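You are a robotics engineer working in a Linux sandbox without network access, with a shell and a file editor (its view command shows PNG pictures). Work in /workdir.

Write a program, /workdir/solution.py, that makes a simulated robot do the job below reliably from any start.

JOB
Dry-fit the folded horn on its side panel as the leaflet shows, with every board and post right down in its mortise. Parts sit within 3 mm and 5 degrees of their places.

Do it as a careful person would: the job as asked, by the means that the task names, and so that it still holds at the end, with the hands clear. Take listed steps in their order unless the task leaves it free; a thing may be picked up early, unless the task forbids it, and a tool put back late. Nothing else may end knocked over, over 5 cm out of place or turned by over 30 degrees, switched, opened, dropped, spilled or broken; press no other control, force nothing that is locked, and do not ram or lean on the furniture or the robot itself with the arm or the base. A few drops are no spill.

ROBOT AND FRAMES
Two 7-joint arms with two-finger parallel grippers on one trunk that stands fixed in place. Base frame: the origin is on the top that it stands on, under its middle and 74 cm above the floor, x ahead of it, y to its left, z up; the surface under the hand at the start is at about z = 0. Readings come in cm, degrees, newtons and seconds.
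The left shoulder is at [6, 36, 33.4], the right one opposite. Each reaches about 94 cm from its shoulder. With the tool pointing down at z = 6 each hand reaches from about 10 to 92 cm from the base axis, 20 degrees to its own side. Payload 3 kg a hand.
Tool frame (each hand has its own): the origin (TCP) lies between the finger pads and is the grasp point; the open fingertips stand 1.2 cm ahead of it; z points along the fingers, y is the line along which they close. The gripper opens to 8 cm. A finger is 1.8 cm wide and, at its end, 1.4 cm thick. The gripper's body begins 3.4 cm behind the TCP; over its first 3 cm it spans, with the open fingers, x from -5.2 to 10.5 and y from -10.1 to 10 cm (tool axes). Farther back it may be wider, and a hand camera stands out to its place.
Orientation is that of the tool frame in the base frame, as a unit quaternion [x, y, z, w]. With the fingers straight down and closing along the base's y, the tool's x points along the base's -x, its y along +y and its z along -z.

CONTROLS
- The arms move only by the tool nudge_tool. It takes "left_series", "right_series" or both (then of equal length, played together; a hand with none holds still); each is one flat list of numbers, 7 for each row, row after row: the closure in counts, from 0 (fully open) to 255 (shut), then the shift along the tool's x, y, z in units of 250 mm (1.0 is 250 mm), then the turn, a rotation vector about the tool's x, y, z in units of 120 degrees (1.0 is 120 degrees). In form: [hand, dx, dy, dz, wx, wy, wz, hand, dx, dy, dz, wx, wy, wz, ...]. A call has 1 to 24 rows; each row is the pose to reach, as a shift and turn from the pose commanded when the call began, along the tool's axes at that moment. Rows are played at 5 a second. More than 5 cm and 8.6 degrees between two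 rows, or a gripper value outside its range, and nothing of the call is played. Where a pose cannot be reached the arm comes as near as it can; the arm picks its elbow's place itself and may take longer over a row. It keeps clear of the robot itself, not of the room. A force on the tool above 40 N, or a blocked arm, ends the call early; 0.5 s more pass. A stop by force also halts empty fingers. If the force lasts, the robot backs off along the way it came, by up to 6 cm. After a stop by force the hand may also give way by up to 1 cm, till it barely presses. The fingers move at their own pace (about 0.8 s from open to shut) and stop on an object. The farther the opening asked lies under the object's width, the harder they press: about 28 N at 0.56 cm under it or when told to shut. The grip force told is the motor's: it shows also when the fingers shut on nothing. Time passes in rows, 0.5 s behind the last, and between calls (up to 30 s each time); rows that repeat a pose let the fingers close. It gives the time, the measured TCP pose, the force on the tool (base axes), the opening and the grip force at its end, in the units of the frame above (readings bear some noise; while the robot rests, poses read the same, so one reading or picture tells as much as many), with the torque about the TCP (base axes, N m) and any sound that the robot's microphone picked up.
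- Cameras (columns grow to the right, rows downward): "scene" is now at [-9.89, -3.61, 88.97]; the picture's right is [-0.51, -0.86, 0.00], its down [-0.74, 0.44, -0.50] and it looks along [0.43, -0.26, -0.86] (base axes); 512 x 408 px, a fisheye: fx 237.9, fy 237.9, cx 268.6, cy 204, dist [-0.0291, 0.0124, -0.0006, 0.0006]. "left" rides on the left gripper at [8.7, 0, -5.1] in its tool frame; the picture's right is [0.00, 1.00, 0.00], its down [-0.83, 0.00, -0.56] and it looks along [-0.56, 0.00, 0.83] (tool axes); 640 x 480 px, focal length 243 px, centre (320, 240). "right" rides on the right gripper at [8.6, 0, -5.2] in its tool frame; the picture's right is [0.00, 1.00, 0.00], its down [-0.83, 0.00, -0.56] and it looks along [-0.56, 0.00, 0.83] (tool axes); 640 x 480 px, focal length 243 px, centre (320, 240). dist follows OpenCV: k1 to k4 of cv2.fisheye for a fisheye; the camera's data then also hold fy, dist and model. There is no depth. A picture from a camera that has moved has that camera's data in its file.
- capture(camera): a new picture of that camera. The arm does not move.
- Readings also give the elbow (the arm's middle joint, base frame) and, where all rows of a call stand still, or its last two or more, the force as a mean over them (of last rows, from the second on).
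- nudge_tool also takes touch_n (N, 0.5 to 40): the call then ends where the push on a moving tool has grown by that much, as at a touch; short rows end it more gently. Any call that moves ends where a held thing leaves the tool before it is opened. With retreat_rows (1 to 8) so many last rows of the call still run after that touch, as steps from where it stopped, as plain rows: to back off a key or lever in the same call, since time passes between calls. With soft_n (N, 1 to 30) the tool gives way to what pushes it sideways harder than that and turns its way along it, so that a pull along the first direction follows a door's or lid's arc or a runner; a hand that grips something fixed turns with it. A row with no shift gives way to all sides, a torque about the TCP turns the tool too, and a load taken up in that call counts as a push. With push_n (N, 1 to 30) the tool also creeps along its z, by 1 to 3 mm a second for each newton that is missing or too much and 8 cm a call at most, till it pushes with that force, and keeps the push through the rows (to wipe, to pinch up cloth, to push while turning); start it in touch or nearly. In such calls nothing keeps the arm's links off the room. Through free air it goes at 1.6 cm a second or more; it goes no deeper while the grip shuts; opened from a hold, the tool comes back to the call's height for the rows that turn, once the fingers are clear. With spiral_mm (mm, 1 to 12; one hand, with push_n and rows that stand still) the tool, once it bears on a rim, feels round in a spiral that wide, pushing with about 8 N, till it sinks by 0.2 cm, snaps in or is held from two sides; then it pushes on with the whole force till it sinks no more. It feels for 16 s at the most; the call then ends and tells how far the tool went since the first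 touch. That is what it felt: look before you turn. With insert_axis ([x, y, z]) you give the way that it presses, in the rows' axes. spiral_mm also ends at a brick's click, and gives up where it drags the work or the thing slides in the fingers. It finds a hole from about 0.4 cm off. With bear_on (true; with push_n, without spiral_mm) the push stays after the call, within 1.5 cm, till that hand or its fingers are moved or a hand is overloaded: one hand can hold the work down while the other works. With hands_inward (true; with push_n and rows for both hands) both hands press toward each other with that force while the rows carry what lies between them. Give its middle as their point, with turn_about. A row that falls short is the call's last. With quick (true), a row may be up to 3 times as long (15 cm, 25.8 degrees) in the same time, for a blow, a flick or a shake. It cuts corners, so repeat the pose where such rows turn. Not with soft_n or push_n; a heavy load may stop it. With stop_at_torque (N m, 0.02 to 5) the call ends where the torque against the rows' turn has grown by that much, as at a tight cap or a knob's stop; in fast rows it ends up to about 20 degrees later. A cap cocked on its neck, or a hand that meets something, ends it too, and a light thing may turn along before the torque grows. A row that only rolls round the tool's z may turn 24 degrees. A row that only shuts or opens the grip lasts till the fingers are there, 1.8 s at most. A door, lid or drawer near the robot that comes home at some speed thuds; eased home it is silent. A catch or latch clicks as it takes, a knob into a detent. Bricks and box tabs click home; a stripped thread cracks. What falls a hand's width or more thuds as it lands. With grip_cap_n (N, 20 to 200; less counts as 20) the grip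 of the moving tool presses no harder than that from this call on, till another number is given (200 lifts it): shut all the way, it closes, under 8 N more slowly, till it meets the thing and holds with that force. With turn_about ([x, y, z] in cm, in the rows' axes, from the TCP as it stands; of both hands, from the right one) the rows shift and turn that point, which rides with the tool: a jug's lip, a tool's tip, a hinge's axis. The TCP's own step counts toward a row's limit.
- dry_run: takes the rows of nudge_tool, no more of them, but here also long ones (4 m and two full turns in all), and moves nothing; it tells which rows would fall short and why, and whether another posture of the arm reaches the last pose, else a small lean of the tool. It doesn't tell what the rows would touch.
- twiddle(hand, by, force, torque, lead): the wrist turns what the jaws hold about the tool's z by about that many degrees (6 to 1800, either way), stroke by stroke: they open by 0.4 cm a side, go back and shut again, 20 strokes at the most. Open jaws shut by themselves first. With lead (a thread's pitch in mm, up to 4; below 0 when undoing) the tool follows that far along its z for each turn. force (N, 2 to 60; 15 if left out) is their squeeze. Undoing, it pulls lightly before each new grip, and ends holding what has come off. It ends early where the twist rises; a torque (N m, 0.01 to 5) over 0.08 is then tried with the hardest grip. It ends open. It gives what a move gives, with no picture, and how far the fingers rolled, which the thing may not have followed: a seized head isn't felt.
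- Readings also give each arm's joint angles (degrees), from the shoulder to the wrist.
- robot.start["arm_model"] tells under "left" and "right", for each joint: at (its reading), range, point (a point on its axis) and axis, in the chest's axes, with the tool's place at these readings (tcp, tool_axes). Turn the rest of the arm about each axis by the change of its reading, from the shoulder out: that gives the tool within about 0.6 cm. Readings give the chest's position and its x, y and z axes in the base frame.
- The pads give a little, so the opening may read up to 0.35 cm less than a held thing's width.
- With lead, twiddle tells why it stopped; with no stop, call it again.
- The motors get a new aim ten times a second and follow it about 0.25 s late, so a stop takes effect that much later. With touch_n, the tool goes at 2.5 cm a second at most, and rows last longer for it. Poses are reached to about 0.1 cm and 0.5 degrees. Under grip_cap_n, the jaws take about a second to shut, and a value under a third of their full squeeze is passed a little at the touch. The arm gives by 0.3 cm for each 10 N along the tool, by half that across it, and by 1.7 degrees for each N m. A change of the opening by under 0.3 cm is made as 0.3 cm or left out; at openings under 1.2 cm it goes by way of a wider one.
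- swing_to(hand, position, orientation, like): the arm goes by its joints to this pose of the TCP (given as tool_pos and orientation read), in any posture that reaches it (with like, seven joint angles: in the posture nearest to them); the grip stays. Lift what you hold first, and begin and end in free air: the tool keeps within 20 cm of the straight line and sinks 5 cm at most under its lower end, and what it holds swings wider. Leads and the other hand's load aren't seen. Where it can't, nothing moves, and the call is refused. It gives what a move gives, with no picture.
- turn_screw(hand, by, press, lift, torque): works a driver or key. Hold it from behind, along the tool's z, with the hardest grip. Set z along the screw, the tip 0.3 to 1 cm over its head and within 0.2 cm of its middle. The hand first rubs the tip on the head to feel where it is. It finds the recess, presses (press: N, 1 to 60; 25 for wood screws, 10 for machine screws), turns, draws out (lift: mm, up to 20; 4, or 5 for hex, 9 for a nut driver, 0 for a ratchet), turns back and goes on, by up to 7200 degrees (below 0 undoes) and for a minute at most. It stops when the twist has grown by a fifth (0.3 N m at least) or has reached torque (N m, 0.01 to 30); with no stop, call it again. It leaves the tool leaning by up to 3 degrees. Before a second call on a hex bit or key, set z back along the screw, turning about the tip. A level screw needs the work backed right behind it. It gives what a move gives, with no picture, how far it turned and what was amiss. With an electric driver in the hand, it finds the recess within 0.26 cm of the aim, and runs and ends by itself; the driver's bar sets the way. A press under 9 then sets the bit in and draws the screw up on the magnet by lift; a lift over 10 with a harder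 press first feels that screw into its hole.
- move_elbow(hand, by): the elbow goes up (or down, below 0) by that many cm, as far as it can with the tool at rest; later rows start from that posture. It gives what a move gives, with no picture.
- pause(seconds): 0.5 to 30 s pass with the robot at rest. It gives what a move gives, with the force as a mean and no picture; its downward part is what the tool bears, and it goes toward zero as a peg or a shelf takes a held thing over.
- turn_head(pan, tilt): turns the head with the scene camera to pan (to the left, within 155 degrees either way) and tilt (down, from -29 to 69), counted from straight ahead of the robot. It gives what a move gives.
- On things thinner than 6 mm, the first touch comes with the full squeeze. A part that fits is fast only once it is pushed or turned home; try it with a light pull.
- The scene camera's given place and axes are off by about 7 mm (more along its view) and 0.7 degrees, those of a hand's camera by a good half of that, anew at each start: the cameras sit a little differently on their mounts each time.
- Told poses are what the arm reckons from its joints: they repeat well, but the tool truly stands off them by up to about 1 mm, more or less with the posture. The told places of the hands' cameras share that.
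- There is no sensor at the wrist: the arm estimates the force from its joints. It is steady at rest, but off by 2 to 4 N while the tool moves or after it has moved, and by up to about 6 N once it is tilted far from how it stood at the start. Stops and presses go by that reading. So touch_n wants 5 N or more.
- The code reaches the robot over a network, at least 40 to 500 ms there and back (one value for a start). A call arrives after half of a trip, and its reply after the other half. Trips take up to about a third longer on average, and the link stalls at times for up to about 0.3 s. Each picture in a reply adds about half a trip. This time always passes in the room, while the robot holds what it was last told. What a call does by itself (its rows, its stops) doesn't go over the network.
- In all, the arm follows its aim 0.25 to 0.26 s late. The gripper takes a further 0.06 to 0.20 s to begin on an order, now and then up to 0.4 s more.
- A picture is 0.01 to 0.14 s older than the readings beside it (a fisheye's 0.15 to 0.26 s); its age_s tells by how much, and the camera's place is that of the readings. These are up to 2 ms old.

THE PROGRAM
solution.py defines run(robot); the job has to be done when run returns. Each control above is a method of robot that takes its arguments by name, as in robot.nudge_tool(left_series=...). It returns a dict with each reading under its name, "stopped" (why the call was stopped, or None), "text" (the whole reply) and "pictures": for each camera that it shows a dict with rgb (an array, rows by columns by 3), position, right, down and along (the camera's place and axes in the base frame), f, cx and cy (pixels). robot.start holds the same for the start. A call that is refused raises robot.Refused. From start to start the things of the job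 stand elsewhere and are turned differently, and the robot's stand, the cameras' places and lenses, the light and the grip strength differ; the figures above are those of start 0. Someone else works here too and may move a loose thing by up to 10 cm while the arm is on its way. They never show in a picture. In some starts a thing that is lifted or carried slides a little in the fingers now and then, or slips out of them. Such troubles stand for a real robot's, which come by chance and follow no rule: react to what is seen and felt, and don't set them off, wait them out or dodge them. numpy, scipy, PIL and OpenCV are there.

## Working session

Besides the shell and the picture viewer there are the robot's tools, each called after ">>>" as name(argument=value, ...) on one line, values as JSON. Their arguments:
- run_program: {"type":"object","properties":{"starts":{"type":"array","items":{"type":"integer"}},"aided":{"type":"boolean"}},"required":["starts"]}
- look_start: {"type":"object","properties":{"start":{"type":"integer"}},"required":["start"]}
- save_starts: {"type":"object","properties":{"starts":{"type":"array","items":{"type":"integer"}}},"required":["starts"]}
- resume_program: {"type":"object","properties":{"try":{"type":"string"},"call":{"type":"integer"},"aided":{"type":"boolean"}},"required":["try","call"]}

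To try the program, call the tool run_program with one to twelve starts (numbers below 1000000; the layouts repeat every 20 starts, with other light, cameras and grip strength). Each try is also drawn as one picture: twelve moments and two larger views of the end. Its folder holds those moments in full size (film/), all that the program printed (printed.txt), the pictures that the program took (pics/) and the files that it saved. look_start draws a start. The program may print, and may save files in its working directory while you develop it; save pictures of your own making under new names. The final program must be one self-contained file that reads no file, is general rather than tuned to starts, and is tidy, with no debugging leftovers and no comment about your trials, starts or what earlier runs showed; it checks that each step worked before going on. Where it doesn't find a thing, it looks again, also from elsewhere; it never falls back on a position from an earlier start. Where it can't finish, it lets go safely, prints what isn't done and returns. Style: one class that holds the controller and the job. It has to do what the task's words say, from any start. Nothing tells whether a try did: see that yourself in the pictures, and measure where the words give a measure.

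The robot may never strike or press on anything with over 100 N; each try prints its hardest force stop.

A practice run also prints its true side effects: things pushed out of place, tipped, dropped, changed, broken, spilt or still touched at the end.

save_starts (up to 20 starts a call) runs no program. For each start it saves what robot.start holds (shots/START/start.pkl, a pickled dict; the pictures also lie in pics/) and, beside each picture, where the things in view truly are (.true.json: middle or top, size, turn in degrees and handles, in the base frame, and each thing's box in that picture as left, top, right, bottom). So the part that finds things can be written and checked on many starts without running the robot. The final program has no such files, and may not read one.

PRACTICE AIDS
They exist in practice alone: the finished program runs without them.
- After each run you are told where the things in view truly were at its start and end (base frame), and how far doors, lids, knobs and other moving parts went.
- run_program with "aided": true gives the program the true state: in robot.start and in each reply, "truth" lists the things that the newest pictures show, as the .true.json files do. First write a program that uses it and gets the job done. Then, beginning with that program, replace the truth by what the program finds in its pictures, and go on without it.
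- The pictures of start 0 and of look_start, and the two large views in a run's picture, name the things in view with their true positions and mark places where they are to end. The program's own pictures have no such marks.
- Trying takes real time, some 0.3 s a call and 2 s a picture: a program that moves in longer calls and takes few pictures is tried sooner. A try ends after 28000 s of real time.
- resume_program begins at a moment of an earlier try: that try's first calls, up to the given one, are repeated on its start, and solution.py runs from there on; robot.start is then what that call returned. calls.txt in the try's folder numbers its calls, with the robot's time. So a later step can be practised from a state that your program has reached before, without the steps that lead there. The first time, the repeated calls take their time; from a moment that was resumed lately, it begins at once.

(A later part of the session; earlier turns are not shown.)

```bash
cd /workdir/dev; ls; wc -l sol.py; sed -n 1,420p sol.py
```

```text
ba0.py
ba1.npy
ba1.py
build.sh
det.py
exp1.py
exp2.py
exp3.py
exp4.py
exp5.py
flt.py
ik0.py
last.sh
lib0.py
mv.py
plan0.py
res.py
rp.py
sol.py
sol_v1.py
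sol_v2.py
sol_v3.py
sol_v4.py
t_air.py
t_cal.py
t_hand.py
t_hand2.py
t_panel.py
t_plan.py
t_surv.py
t_surv0.py
u.py
v1.py
wall.py
wrap.py
wrap_aided.py
x1.py
x2.py
xl.py
1422 sol.py
"""Dry-fit the folded horn: set eight boards and two posts into the mortises of the side panel.

Lengths are in cm and angles in degrees; poses are 4 x 4 matrices. The panel's frame lies in the
middle of its top, x toward the spine's mortise. A part's frame lies in the middle of its foot,
x along the board (toward the baffle's opening) and z up.
"""
import contextlib
import functools
import itertools
from collections import Counter
from types import SimpleNamespace

import cv2
import numpy as np
from numpy.linalg import inv, norm
from scipy.optimize import least_squares
from scipy.spatial import KDTree
from scipy.spatial.transform import Rotation

PANEL_SIZE = (22.0, 30.0, 1.5)
HEIGHT, THICKNESS, TENON, SHOULDER = 8.7, 0.9, 0.6, 2.0
POST_RADIUS, PIN_RADIUS = 0.9, 0.475
BAFFLE_HOLE = (5.4, 2.4)
RACK_FLOOR = -0.9
# The racks, the panel and the tray beside the kit: middle, half size and height over the panel's top.
PLATFORMS = (((0, 28), (14, 7.5), -0.3), ((0, -28), (14, 7.5), -0.3), ((0, 0), (11, 15), 0.0), ((0, 64), (14, 20), 1.5))
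LENGTHS = {"spine": 26.6, "long divider": 16.4, "medium divider": 14.0, "short divider": 11.5,
           "deflector": 7.6, "post": 0.0, "baffle": 18.0, "end board": 20.6}
# The leaflet's steps in their order: the part and its mortise on the panel (x, y, turn).
STEPS = (
    ("spine", (9.85, 0.0, 90.0)),
    ("long divider", (-1.11, 5.95, 0.0)),
    ("medium divider", (2.26, 2.10, 5.0)),
    ("short divider", (-3.52, -3.57, 5.0)),
    ("deflector", (6.10, -10.10, 45.0)),
    ("post", (3.5, 9.9, 0.0)),
    ("post", (-5.5, -9.0, 0.0)),
    ("baffle", (-9.85, 4.32, 90.0)),
    ("end board", (0.0, 13.85, 0.0)),
    ("end board", (0.0, -13.85, 0.0)),
)

HANDS = ("right", "left")
MIDDLE = np.array([[1, 0, 0, 0], [0, 1, 0, 0], [0, 0, 1, HEIGHT / 2], [0, 0, 0, 1.0]])
SQUARE = np.array([(-1, -1, 0), (1, -1, 0), (1, 1, 0), (-1, 1, 0)])
ROLLS = np.tile(np.eye(4), (49, 1, 1))
ROLLS[:, :3, :3] = Rotation.from_euler("x", np.linspace(-120, 120, 49)[:, None], degrees=True).as_matrix()
DOWN = np.diag([-1.0, 1.0, -1.0, 1.0])
GRIPPER = np.array([(0, -10, -3.4), (0, 10, -3.4), (10.5, 0, -3.4), (-5.2, 0, -3.4)])
UNDERSIDE = np.array([(x, y, -3.4) for x in np.arange(-5.2, 10.5, 0.4) for y in np.arange(-10.2, 10.3, 0.6)
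                      if abs(x) < 2.5 or abs(y) < 2.0])
BODY = np.vstack([UNDERSIDE - (0, 0, back) for back in (0, 1.5, 3, 4.5, 6)])
FINGERS = np.array([(x, share * back, z) for x in (-1.1, 0, 1.1) for share in (-1, -0.65, -0.3, 0.3, 0.65, 1)
                    for z, back in ((1.2, 1.4), (-0.45, 1.7), (-1.3, 2.05), (-2.1, 2.4), (-2.6, 2.4))])
PARK_AZIMUTH = {"right": 0.0, "left": 40.0}
PARK_RADIUS, PARK_HEIGHT = 40.0, {"right": 62.0, "left": 40.0}
GRIP_DEPTHS = (2.7, 2.3, 1.9, 1.5)
FINGER_GAPS = (0.6, 0.4, 0.22)
CARRY_HEIGHT = 19.5
SLIDE_ROOM = 3.6
FULL_OPENING = 8.0
HAND_OVER = (46.0, 0.0, 40.0)
# Where the tool looks down from (ahead, aside, height, tilt): stations for a first look, and others for a second.
STATIONS = (((6, 0, 25, 25), (3, 7, 22, 25), (3, -7, 22, 25), (-3, 0, 24, 15)),
            ((9, 5, 19, 25), (9, -5, 19, 25), (0, -5, 20, 10), (0, 5, 20, 10)))
# Offsets (along, across) at which a tenon is tried in its mortise, one after the other.
TRIALS = ((0, 0), (0.2, 0), (-0.2, 0), (0, 0.2), (0, -0.2), (0.4, 0), (-0.4, 0), (0, 0.4), (0, -0.4), (0.6, 0), (-0.6, 0))
MOST_MOVES = 45


class Unfinished(Exception):
    """The job cannot be brought to its end."""


class Astray(Exception):
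    """A part is not where it was taken to be."""


def frame(x=0.0, y=0.0, z=0.0, yaw=0.0, pitch=0.0, roll=0.0):
    pose = np.eye(4)
    pose[:3, :3] = Rotation.from_euler("ZYX", [yaw, pitch, roll], degrees=True).as_matrix()
    pose[:3, 3] = x, y, z
    return pose


def numbers(pose):
    """The inverse of frame()."""
    return np.r_[pose[:3, 3], Rotation.from_matrix(pose[:3, :3]).as_euler("ZYX", degrees=True)]


def twist(pose):
    return np.r_[pose[:3, 3], Rotation.from_matrix(pose[:3, :3]).as_rotvec(degrees=True)]


def apply(pose, points):
    return np.asarray(points, float) @ pose[:3, :3].T + pose[:3, 3]


def raised(pose, by, way=(0, 0, 1)):
    return frame(*np.multiply(way, by)) @ pose


def at_height(pose, z):
    return raised(pose, z - pose[2, 3])


def aloft(pose):
    return at_height(pose, max(CARRY_HEIGHT, pose[2, 3]))


def turned(pose, *change):
    """A part's pose after a shift and turn of its middle."""
    return pose @ MIDDLE @ frame(*change) @ inv(MIDDLE)


def lean(pose):
    return np.degrees(np.arccos(min(1, abs(pose[2, 2]))))


class HornFitter:
    def __init__(self, robot):
        self.robot = robot
        self.reading = robot.start
        self.aim = {hand: self.tool(hand) for hand in HANDS}
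        self.opening = dict.fromkeys(HANDS, FULL_OPENING)
        self.parked = dict.fromkeys(HANDS, False)
        self.mount = {hand: inv(self.tool(hand)) @ self.told_pose(robot.start["pictures"][hand]) for hand in HANDS}
        self.panel = {}
        self.parts, self.slots, self.tried = [], [], []
        self.load = None
        self.arms = {}
        for hand in HANDS:
            model = robot.start["arm_model"][hand]
            chest = np.array(robot.start["chest position"])
            home = np.eye(4)
            home[:3, :3], home[:3, 3] = np.transpose(model["tool_axes"]), chest + model["tcp"]
            axes = np.array(model["axis"])
            self.arms[hand] = SimpleNamespace(
                at=np.array(model["at"]), limits=np.array(model["range"]), home=home,
                points=chest + model["point"], axes=axes / norm(axes, axis=1)[:, None],
                shoulder=(chest + model["point"][0])[:2], sense=np.sign(axes[0, 2]))

    # ---------------------------------------------------------------- reach

    @staticmethod
    def other(hand):
        return HANDS[hand == HANDS[0]]

    def forward(self, hand, joints):
        """The tool's pose, and each joint's point and axis."""
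        arm = self.arms[hand]
        turns = Rotation.from_rotvec(arm.axes * np.radians(joints - arm.at)[:, None]).as_matrix()
        chain, points, axes = np.eye(4), [], []
        for turn, point, axis in zip(turns, arm.points, arm.axes):
            points.append(apply(chain, point))
            axes.append(chain[:3, :3] @ axis)
            link = np.eye(4)
            link[:3, :3], link[:3, 3] = turn, point - turn @ point
            chain = chain @ link
        return chain @ arm.home, np.array(points), np.array(axes)

    def polar(self, hand, position):
        dx, dy = position[:2] - self.arms[hand].shoulder
        return np.hypot(dx, dy), np.degrees(np.arctan2(dy, dx))

    def wrist_roll(self, hand, pose):
        """About where the last joint stands at this pose."""
        arm = self.arms[hand]
        roll = arm.sense * (self.polar(hand, pose[:3, 3])[1] - numbers(pose @ DOWN)[3])
        low = arm.limits[6].mean() - 180
        return (roll - low) % 360 + low

    @staticmethod
    def intrusion(points):
        """How far these points (panel frame) reach into the leaflet behind the panel or the wall beside the kit."""
        x, y, z = np.transpose(points)
        return max(np.min([x - 15.2 - 0.58 * z, 25 - np.abs(y + 3), 27 - z], 0).max(), (-45.0 - y).max())

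    def posture(self, hand, pose):
        """The joint angles that give this pose with the elbow straight up, or None."""
        arm = self.arms[hand]
        joints = np.array([arm.sense * self.polar(hand, pose[:3, 3])[1], 0, 0, 140, 0, 40, self.wrist_roll(hand, pose)])
        free = [0, 1, 3, 4, 5, 6]
        for _ in range(25):
            tool, points, axes = self.forward(hand, joints)
            turn = Rotation.from_matrix(pose[:3, :3] @ tool[:3, :3].T).as_rotvec()
            error = np.r_[pose[:3, 3] - tool[:3, 3], 30 * turn]
            if norm(error) < 0.03:
                return joints
            jacobian = np.c_[np.cross(axes, tool[:3, 3] - points), 30 * axes].T[:, free]
            step = np.degrees(np.linalg.solve(jacobian.T @ jacobian + 0.5 * np.eye(6), jacobian.T @ error))
            joints[free] += step * min(1, 20 / np.abs(step).max())
        return None

    def reachable(self, hand, pose):
        """Whether the arm gets there with its elbow tucked in, clear of its limits and of what stands around the kit."""
        arm, other = self.arms[hand], self.arms[self.other(hand)]
        outline, wrist = apply(pose, GRIPPER)[:, :2], apply(pose, [(0, 0, -12), (0, 0, -25)])[:, :2]
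        if any(norm(points - shoulder, axis=1).min() < room for points, shoulder, room in (
                (outline, arm.shoulder, 13), (outline, other.shoulder, 13), (wrist, other.shoulder, 21.5))):
            return False
        if hand in self.panel and self.intrusion(apply(inv(self.panel[hand]) @ pose, GRIPPER)) > 0:
            return False
        joints, roll, (low, high) = self.posture(hand, pose), self.wrist_roll(hand, pose), arm.limits[6]
        return bool(joints is not None and 42 < joints[3] < arm.limits[3, 1] - 2.5 and joints[5] > -3 and abs(joints[4]) < 100
                    and low + 8 < min(roll, joints[6]) and max(roll, joints[6]) < high - 8
                    and abs(self.forward(hand, joints)[1][2, 1]) < abs(arm.shoulder[1]) + 9)

    def route(self, hand, start, goal, load=None):
        """Poses from start to goal that keep off the shoulder and the leaflet, and turn the way the wrist can.

        load holds the corners of a carried part, in the tool's frame.
        """
        arm = self.arms[hand]
        a, b = numbers(start @ DOWN), numbers(goal @ DOWN)
        a[3], b[3] = self.wrist_roll(hand, start), self.wrist_roll(hand, goal)
        nearest = min(self.polar(hand, a)[0], self.polar(hand, b)[0]), max(self.polar(hand, a)[0], self.polar(hand, b)[0])
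        outline = GRIPPER if load is None else np.vstack([GRIPPER, load])
        count = 1 + int(max(norm(b[:3] - a[:3]) / 2, np.abs(b[3:] - a[3:]).max() / 4))
        poses = []
        for share in np.arange(1, count) / count:
            now = a + (b - a) * share
            radius, azimuth = self.polar(hand, now)
            wanted = min(nearest[0] + 12 * min(share, 1 - share), nearest[1], 36.0)
            now[:2] = arm.shoulder + (now[:2] - arm.shoulder) * max(1, wanted / radius)
            now[3] = azimuth - arm.sense * now[3]
            pose = frame(*now) @ DOWN
            if hand in self.panel:
                panel = self.panel[hand]
                corners = apply(inv(panel) @ pose, outline)
                excess = (corners[:, 0] - 13.5 - 0.5 * corners[:, 2]).max()
                pose[:3, 3] -= panel[:3, 0] * np.clip(excess, 0, 40 * min(share, 1 - share))
            poses.append(pose)
        return poses + [goal]

    # ---------------------------------------------------------------- motion

    def tool(self, hand):
        pose = np.eye(4)
        pose[:3, :3] = Rotation.from_quat(self.reading[hand + "_orientation"]).as_matrix()
        pose[:3, 3] = self.reading[hand + "_tool_pos"]
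        return pose

    def width(self, hand):
        return self.reading[hand + "_width"]

    @staticmethod
    def rows(start, poses, step, turn=7.5):
        """Evenly spaced poses along the way from start through the given ones, `step` cm or `turn` degrees apart at most."""
        knots = [start] + list(poses)
        legs = [twist(inv(a) @ b) for a, b in zip(knots, knots[1:])]
        ends = np.cumsum([0] + [max(norm(leg[:3]) / step, norm(leg[3:]) / turn, 1e-6) for leg in legs])
        rows = []
        for mark in np.linspace(0, ends[-1], int(np.ceil(ends[-1])) + 1)[1:]:
            index = min(np.searchsorted(ends, mark), len(legs)) - 1
            part = legs[index] * (mark - ends[index]) / (ends[index + 1] - ends[index])
            shift = frame(*part[:3])
            shift[:3, :3] = Rotation.from_rotvec(part[3:], degrees=True).as_matrix()
            rows.append(knots[index] @ shift)
        return rows

    def move(self, hand, poses, step=4.0, rest=1, **options):
        """Take the tool through the poses at `step` cm a row; tell whether it got there unhindered."""
        return self.play(hand, self.rows(self.aim[hand], poses, step) + [poses[-1]] * rest, **options)

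    def play(self, hand, rows, **options):
        closure = round(255 * (1 - self.opening[hand] / FULL_OPENING))
        for first in range(0, len(rows), 23):
            batch = rows[first:first + 23]
            series = []
            for row in batch:
                change = twist(inv(self.aim[hand]) @ row)
                series += [closure, *(change[:3] / 25).tolist(), *(change[3:] / 120).tolist()]
            self.reading = self.robot.nudge_tool(**{hand + "_series": series}, **options)
            self.aim[hand] = batch[-1]
            if self.reading["stopped"] or "out of reach" in self.reading["text"]:
                self.aim[hand] = self.tool(hand)
                return False
        return True

    def grip(self, hand, opening):
        self.opening[hand] = opening
        self.play(hand, [self.aim[hand]] * 3)

    def tuck(self, hand):
        """Bring the elbow back up where turns of the wrist have swung it aside."""
        pose = self.aim[hand]
        joints = self.posture(hand, pose)
        if abs(self.reading[hand + "_joint angles"][2]) > 12 and joints is not None:
            with contextlib.suppress(self.robot.Refused):
                self.reading = self.robot.swing_to(hand=hand, position=pose[:3, 3].tolist(), like=joints.tolist(),
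                                                   orientation=Rotation.from_matrix(pose[:3, :3]).as_quat().tolist())
                self.aim[hand] = self.tool(hand)

    def cruise(self, hand, rows):
        """Play rows through free air, with the elbow tucked in again after each 60 degrees that the wrist turns."""
        first = 0
        for last, row in enumerate(rows[:-3]):
            if abs(self.wrist_roll(hand, row) - self.wrist_roll(hand, self.aim[hand])) > 60:
                if not self.play(hand, rows[first:last + 1]):
                    return False
                self.tuck(hand)
                first = last + 1
        return self.play(hand, rows[first:])

    def travel(self, hand, goal, height=0.0, load=None, step=4.0):
        """Go up to `height`, across and down to the goal."""
        start = self.aim[hand]
        over_start, over_goal = (at_height(pose, max(height, pose[2, 3])) for pose in (start, goal))
        poses = [over_start] + self.route(hand, over_start, over_goal, load) + [goal]
        return self.cruise(hand, self.rows(start, poses, step) + [goal])

    def park_pose(self, hand, z):
        azimuth = PARK_AZIMUTH[hand]
        return frame(*self.arms[hand].shoulder, z, azimuth) @ frame(PARK_RADIUS) @ DOWN

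    def park(self, hand):
        if not self.parked[hand]:
            low = self.park_pose(hand, 34.0)
            start = at_height(self.aim[hand], max(self.aim[hand][2, 3], 22.0 if hand in self.panel else 34.0))
            poses = [start] + self.route(hand, start, low) + [self.park_pose(hand, PARK_HEIGHT[hand])]
            self.cruise(hand, self.rows(self.aim[hand], poses, 4.0))
            self.tuck(hand)
            self.parked[hand] = True

    def engage(self, hand):
        """Give this hand the bench to itself."""
        self.park(self.other(hand))
        if self.parked[hand]:
            self.move(hand, [self.park_pose(hand, 34.0)], rest=0)
            self.parked[hand] = False

    # ---------------------------------------------------------------- pictures

    def look(self, hand):
        return self.view_of(hand, self.robot.capture(camera=hand)["pictures"][hand])

    @staticmethod
    def told_pose(picture):
        pose = np.eye(4)
        axes = np.transpose([picture[key] for key in ("right", "down", "along")])
        pose[:3, :3], pose[:3, 3] = Rotation.from_matrix(axes).as_matrix(), picture["position"]
        return pose

    def view_of(self, hand, picture):
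        tool = self.tool(hand)
        image = cv2.GaussianBlur(np.asarray(picture["rgb"], np.float32), (0, 0), 0.6)
        camera = tool @ self.mount[hand]
        return SimpleNamespace(image=image, f=picture["f"], centre=np.array([picture["cx"], picture["cy"]]), tool=tool,
                               camera=camera, eye=inv(self.panel.get(hand, np.eye(4))) @ camera, gap=self.width(hand) / 2)

    @staticmethod
    def project(view, camera, points):
        local = (points - camera[:3, 3]) @ camera[:3, :3]
        return view.centre + view.f * local[..., :2] / np.maximum(local[..., 2:], 1e-3)

    @staticmethod
    def blocked(eye, points, boxes):
        """Which points lie behind one of the boxes (low corner, high corner), seen from the eye."""
        rays = points - eye
        rays = np.where(np.abs(rays) < 1e-9, 1e-9, rays)
        hidden = np.zeros(points.shape[:-1], bool)
        for low, high in boxes:
            a, b = (np.array(low) - eye) / rays, (np.array(high) - eye) / rays
            enter, leave = np.minimum(a, b).max(-1), np.maximum(a, b).min(-1)
            hidden |= (enter < leave) & (enter < 1) & (leave > 0)
        return hidden

    def in_sight(self, view, camera, points, border=4):
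        """Which points fall inside the picture and are not behind the gripper."""
        pixels = self.project(view, camera, points)
        size = np.array(view.image.shape[1::-1])
        inside = ((pixels > border) & (pixels < size - 1 - border)).all(-1)
        mount, gap = inv(view.tool) @ view.camera, view.gap
        boxes = [((-2.4, -10.5, -12), (2.4, 10.5, -3.7))]
        for near, far, low, high in ((gap + 0.06, gap + 1.7, -1.2, 1.35), (gap + 0.5, gap + 3.3, -4.5, -0.3)):
            boxes += [((-1.15, near, low), (1.15, far, high)), ((-1.15, -far, low), (1.15, -near, high))]
        return inside & ~self.blocked(mount[:3, 3], apply(mount @ inv(camera), points), boxes)

    def flatten(self, view, plane, half, pitch):
        """The picture as it falls on a plane, `half` cm to each side at `pitch` cm a pixel, and where it is valid."""
        xs, ys = (np.arange(-reach, reach + pitch / 2, pitch) for reach in half)
        points = np.stack([*np.meshgrid(xs, ys), np.zeros((len(ys), len(xs)))], -1)
        camera = inv(plane) @ view.camera
        pixels = self.project(view, camera, points).astype(np.float32)
        image = cv2.remap(view.image, pixels, None, cv2.INTER_LINEAR, borderMode=cv2.BORDER_REPLICATE)
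        return image, self.in_sight(view, camera, points)

    def trace(self, view, camera, edges, reach):
        """Find the model's edges in the picture, up to `reach` pixels from where they are expected.

        A row of edges is a point, the edge's direction and, where known, the way from light to dark.
        """
        edges = edges[self.in_sight(view, camera, edges[:, :3])]
        points = edges[:, :3]
        if not len(points):
            return points, points[:, :2], points[:, :2], np.zeros(0, bool)
        pixels = self.project(view, camera, points)
        along = self.project(view, camera, points + 0.01 * edges[:, 3:6]) - pixels
        along /= np.maximum(norm(along, axis=1), 1e-9)[:, None]
        across = along[:, ::-1] * (1, -1)
        darkward = np.sign(((self.project(view, camera, points + 0.01 * edges[:, 6:]) - pixels) * across).sum(1))
        offsets = np.arange(-reach - 1, reach + 1.01, 0.5)
        samples = pixels[:, None] + across[:, None] * offsets[:, None]
        profile = sum(cv2.remap(view.image, (samples + side * along[:, None]).astype(np.float32), None,
                                cv2.INTER_CUBIC, borderMode=cv2.BORDER_REPLICATE) for side in (-1, 0, 1)) / 3
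        slope = profile[:, 2:] - profile[:, :-2]
        score = np.where(darkward[:, None] == 0, norm(slope, axis=2) / np.sqrt(3), -darkward[:, None] * slope.mean(2))
        index = np.arange(len(points))
        best = 1 + (score[:, 1:-1] * np.exp(-0.25 * (offsets[2:-2] / reach) ** 2)).argmax(1)
        before, peak, after = (score[index, best + k] for k in (-1, 0, 1))
        shift = offsets[best + 1] + 0.25 * np.clip((before - after) / np.minimum(before - 2 * peak + after, -1e-6), -1, 1)
        found = (peak >= before) & (peak >= after) & (peak > 1.5 + 0.02 * profile.mean((1, 2)))
        return points, pixels + across * shift[:, None], across, found

    def fit(self, views, cameras, model, spread, reaches, start=None):
        """Adjust parameters till the model's edges lie on the pictures' edges.

        cameras(parameters) gives each view's camera in the model's frame, model(eye) the edges seen from
        there, and spread how far each parameter may plausibly be from zero. Returns the parameters and the
```

```bash
cd /workdir/dev; cat build.sh; echo ------; cat wrap.py; echo ------; cat res.py; echo ------; cat rp.py; echo ------; cat t_plan.py; echo -----; cat xl.py; echo ----; cat last.sh; cat mv.py
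```

```text
cd /workdir; python3 - <<'PY'
s=open('dev/sol.py').read()
s=s[:s.index('\n\ndef run(robot):')]
open('solution.py','w').write(s+open('dev/wrap.py').read())
PY
python3 -c "import solution"
------


import pickle, sys
np.set_printoptions(suppress=True, precision=2, linewidth=200)
TRUE = {"spine board": "spine", "deflector board": "deflector", "baffle board": "baffle", "beech brace post": "post"}


class Practice(HornFitter):
    def __init__(self, robot):
        self.log, self.count, self.lines, self.worst = [], 0, [], 0
        self.first = {k: v for k, v in robot.start.items() if k != "pictures"}
        if "STATE" not in globals():
            return super().__init__(robot)
        self.first = STATE["start"]
        fake = dict(position=(0, 0, 0), right=(1, 0, 0), down=(0, 1, 0), along=(0, 0, 1))
        super().__init__(SimpleNamespace(start=dict(STATE["start"], pictures=dict(left=fake, right=fake))))
        self.robot = robot
        self.reading = robot.pause(seconds=0.5)
        self.mount, self.panel, self.step = STATE["mount"], STATE["panel"], STATE["step"]
        self.parts = [SimpleNamespace(name=n, pose=p, seated=a, faced=False) for n, p, a in STATE["parts"]]
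        self.free_slots = [SimpleNamespace(name=n, pose=p) for n, p in STATE["slots"]]
        self.aim = {hand: self.tool(hand) for hand in HANDS}
        self.aim[STATE["hand"]] = STATE["aim"]
        self.opening = {hand: self.width(hand) for hand in HANDS}
        self.parked = {hand: hand != STATE["hand"] for hand in HANDS}

    def note(self, *items):
        line = f"[{self.reading['t']:.0f}s #{self.count}] " + " ".join(str(round(float(i), 2) if isinstance(i, (float, np.floating)) else i) for i in items)
        self.lines.append(line.replace("np.float64", ""))

    def play(self, hand, rows, **options):
        t = self.reading["t"]
        done = super().play(hand, rows, **options)
        if sys._getframe(2).f_code.co_name == "bring" and sys._getframe(1).f_code.co_name == "cruise":
            self.note("carry", len(rows), "rows", self.reading["t"] - t, "s")
        joints = self.reading[hand + "_joint angles"]
        if abs(joints[2]) > 20 or "JOINTS" in globals():
            self.note("joints", hand, sys._getframe(2).f_code.co_name, np.array(joints), np.array(self.reading[hand + "_elbow"]))
        if not done:
            self.note("STOP", hand, sys._getframe(2).f_code.co_name, (self.reading["stopped"] or [l for l in self.reading["text"].split("\n") if "reach" in l][0])[:150])
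        if "heard" in self.reading["text"]:
            self.note("SOUND", [l for l in self.reading["text"].split("\n") if "heard" in l])
        return done

    def tuck(self, hand):
        before, aim, t = np.array(self.reading[hand + "_joint angles"]), self.aim[hand], self.reading["t"]
        super().tuck(hand)
        if self.reading["t"] > t:
            self.note("tuck", hand, before, np.array(self.reading[hand + "_joint angles"]), twist(inv(aim) @ self.aim[hand]), self.reading["t"] - t, self.reading["stopped"])

    def look(self, hand):
        reply = self.robot.capture(camera=hand)
        picture = reply["pictures"][hand]
        truth = reply.get("truth", [])
        self.count += 1
        self.log.append(dict(hand=hand, picture={k: v for k, v in picture.items() if k != "rgb"}, width=self.width(hand), truth=truth,
                             mount=self.mount[hand], panel=self.panel.get(hand), step=self.step, by=sys._getframe(1).f_code.co_name,
                             parts=[(p.name, p.pose, p.seated) for p in self.parts], slots=[(s.name, s.pose) for s in self.free_slots], aim=self.aim[hand], tool=self.tool(hand),
                             load=self.load and (self.load.part.name, self.load.pose, self.load.seen)))
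        if self.load and truth:
            want = self.tool(hand) @ self.load.pose @ frame(z=HEIGHT / 2)
            near = [t for t in truth if TRUE.get(t["name"], t["name"]) == self.load.part.name]
            if near:
                t = min(near, key=lambda t: norm(t["centre"] - want[:3, 3]))
                self.note("   truth", apply(inv(want), t["centre"]), t["tilt"])
        return self.view_of(hand, picture)

    def check_load(self):
        before = self.load.pose
        pitch = super().check_load()
        change = numbers(inv(before) @ self.load.pose)
        if np.abs(change).max() > 0.01:
            self.note("SLID" if abs(change[2]) > 0.4 else "moved", self.load.part.name, change)
        return pitch


def run(robot):
    job = Practice(robot)
    try:
        go(job) if "STATE" in globals() else job.run()
    except Exception:
        import traceback
        print(traceback.format_exc()[-900:])
    finally:
        open("notes.txt", "w").write("\n".join(job.lines))
        for line in [l for l in job.lines if any(k in l for k in ("ASTRAY", "reach", "blocked"))][:4]:
            print(line[:100])
        pickle.dump(dict(log=job.log, start=job.first, mount=job.mount, panel=job.panel,
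                         parts=job.parts, slots=job.free_slots), open("log.pkl", "wb"))
------
"""res.py RUN K SCRIPT : solution.py that resumes RUN at its picture K and runs SCRIPT's go(job)."""
import sys,pickle,base64,numpy as np
run,k,script=sys.argv[1],int(sys.argv[2]),sys.argv[3]
d=pickle.load(open(f'/workdir/runs/{run}/log.pkl','rb')); e=d['log'][k-1]
calls=[l.split() for l in open(f'/workdir/runs/{run}/calls.txt')]
caps=[int(c[0]) for c in calls if c[-1]=='capture']
call=caps[len(caps)-len(d['log'])+k-1]
st=dict(start={k:v for k,v in d['start'].items() if k!='truth'},mount=d['mount'],panel=d['panel'],parts=e['parts'],step=e['step'],hand=e['hand'],aim=e['aim'],width=e['width'],
        slots=e.get('slots') or [(s.name,s.pose) for s in d['slots']],state=e.get('state'))
s=open('sol.py').read(); s=s[:s.index('\n\ndef run(robot):')]
s+=open('wrap.py').read()
s+=f"\n\nimport base64\nSTATE=pickle.loads(base64.b64decode({base64.b64encode(pickle.dumps(st))!r}))\n"+open(script).read()
open('/workdir/solution.py','w').write(s); print('call',call)
------
import pickle,glob,os,numpy as np,cv2
from PIL import Image
from sol import *
from u import save,mont
np.set_printoptions(suppress=True,precision=3,linewidth=200)
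class Run:
    def __init__(s,name,cls=None):
        s.dir='/workdir/runs/'+name; d=pickle.load(open(s.dir+'/log.pkl','rb')); s.d=d; s.log=[None]+d['log']
        s.files=[None]+sorted((f for f in glob.glob(s.dir+'/pics/*.png') if not os.path.basename(f).startswith('000')),key=lambda f:int(os.path.basename(f).split('_')[0]))
        st=dict(d['start']); st['pictures']=pickle.load(open('/workdir/shots/0/start.pkl','rb'))['pictures']
        class R: start=st
        class J(cls or HornFitter):
            def note(self,*a):
                if s.verbose: print(*a)
        s.verbose=True
        s.j=J(R); s.j.mount=dict(d['mount']); s.j.panel=dict(d['panel'])
    def rgb(s,k): return np.array(Image.open(s.files[k]).convert('RGB'))
    def view(s,k):
        e=s.log[k]; j=s.j; j.reading=dict(j.reading); j.reading[e['hand']+'_width']=e['width']; j.reading[e['hand']+'_tool_pos']=e['tool'][:3,3]; j.reading[e['hand']+'_orientation']=Rotation.from_matrix(e['tool'][:3,:3]).as_quat()
        j.parts=[SimpleNamespace(name=n,pose=p,seated=a) for n,p,a in e['parts']]; j.step=e['step']
        return j.view_of(e['hand'],dict(e['picture'],rgb=s.rgb(k)))
------
import pickle,sys,time,itertools
from sol import *
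np.set_printoptions(suppress=True,precision=2,linewidth=160)
class R: start=pickle.load(open('/workdir/shots/0/start.pkl','rb'))
RACK=[('spine',0,33.4,0),('long divider',0,26.2,0),('medium divider',0,-26.2,0),('short divider',-5,-22.6,0),('deflector',-5,22.6,0),('post',7,22.6,0),('post',7,-22.6,0),('baffle',0,-29.8,180),('end board',0,29.8,0),('end board',0,-33.4,0)]
if __name__=='__main__':
  for P in [(29,-22),(29,-17),(29,-7),(34,-27),(34,-22),(34,-17),(34,-12),(39,-27),(39,-22),(39,-17),(39,-12),(39,-7)][:int(sys.argv[1])]:
    t=time.time(); j=HornFitter(R); j.panel={h:frame(*P,1.5) for h in HANDS}; j.parked={'right':False,'left':True}
    j.parts=[SimpleNamespace(name=n,pose=frame(x,y,RACK_FLOOR,a),seated=False) for n,x,y,a in RACK]; j.free_slots=[]; out=[]
    for j.step,(name,place,side) in enumerate(STEPS):
        try: part,plans=j.itinerary(name,j.seat_pose(place))
        except Unfinished as e: out.append('NONE'); continue
        j.free_slots.append(SimpleNamespace(name=name,pose=part.pose)); part.pose=plans[-1].seat; part.seated=True
        j.parked={h:h!=plans[-1].hand for h in HANDS}
        out.append(name[:3]+':'+'+'.join(p.hand[0].upper()+'%d,%d'%p.how[:2]+(f's{p.how[2]:g}' if p.how[2] else '')+(f't{p.how[3]}' if p.how[3] else '')+(f'd{p.how[4]}' if p.how[4]!=2.7 else '') for p in plans))
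    print(P,' '.join(out),round(time.time()-t),flush=True)
-----
JOINTS=1
def truth_of(job,name,hand):
    r=job.robot.capture(camera=hand)
    return [(t['centre'],t['yaw'],t['tilt']) for t in r['truth'] if TRUE.get(t['name'],t['name'])==name]
def pinch(name,end,cam,tilt=0):
    return frame(end*(LENGTHS[name]/2-0.85),0.85,HEIGHT/2,0,0,-90)@frame(yaw=0 if cam<0 else 180)@DOWN
def dry(job,hand,pose):
    c=twist(inv(job.aim[hand])@pose)
    r=job.robot.dry_run(**{hand+'_series':[0,*(c[:3]/25).tolist(),*(c[3:]/120).tolist()]})
    return r['text'][:260]
----
cd /workdir; R=$(ls -t runs | head -1); echo $R; cat runs/$R/notes.txt | grep -v "${1:-zzzz}" | cut -c1-${2:-260}
import sys,glob,os
from u import *
run=sys.argv[1] if sys.argv[1]!='-' else max(os.listdir('/workdir/runs'))
fs=sorted((f for f in glob.glob(f'/workdir/runs/{run}/pics/*.png') if not os.path.basename(f).startswith('000')),key=lambda f:int(os.path.basename(f).split('_')[0]))
ks=[int(k) for k in sys.argv[2].split(',')]; sc=float(sys.argv[3]) if len(sys.argv)>3 else 0.7
ims=[]
for k in ks:
    a=np.array(Image.open(fs[k-1]).convert('RGB'))
    if a.shape[1]==640: a=a[::-1,::-1]
    a=cv2.resize(a,(int(640*sc),int(480*sc)),interpolation=cv2.INTER_AREA); cv2.putText(a,str(k),(5,20),0,0.6,(255,0,0),2); ims.append(a)
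save(mont(ims,min(len(ims),3 if sc>0.55 else 4)),'a'); print(run,len(fs))
```

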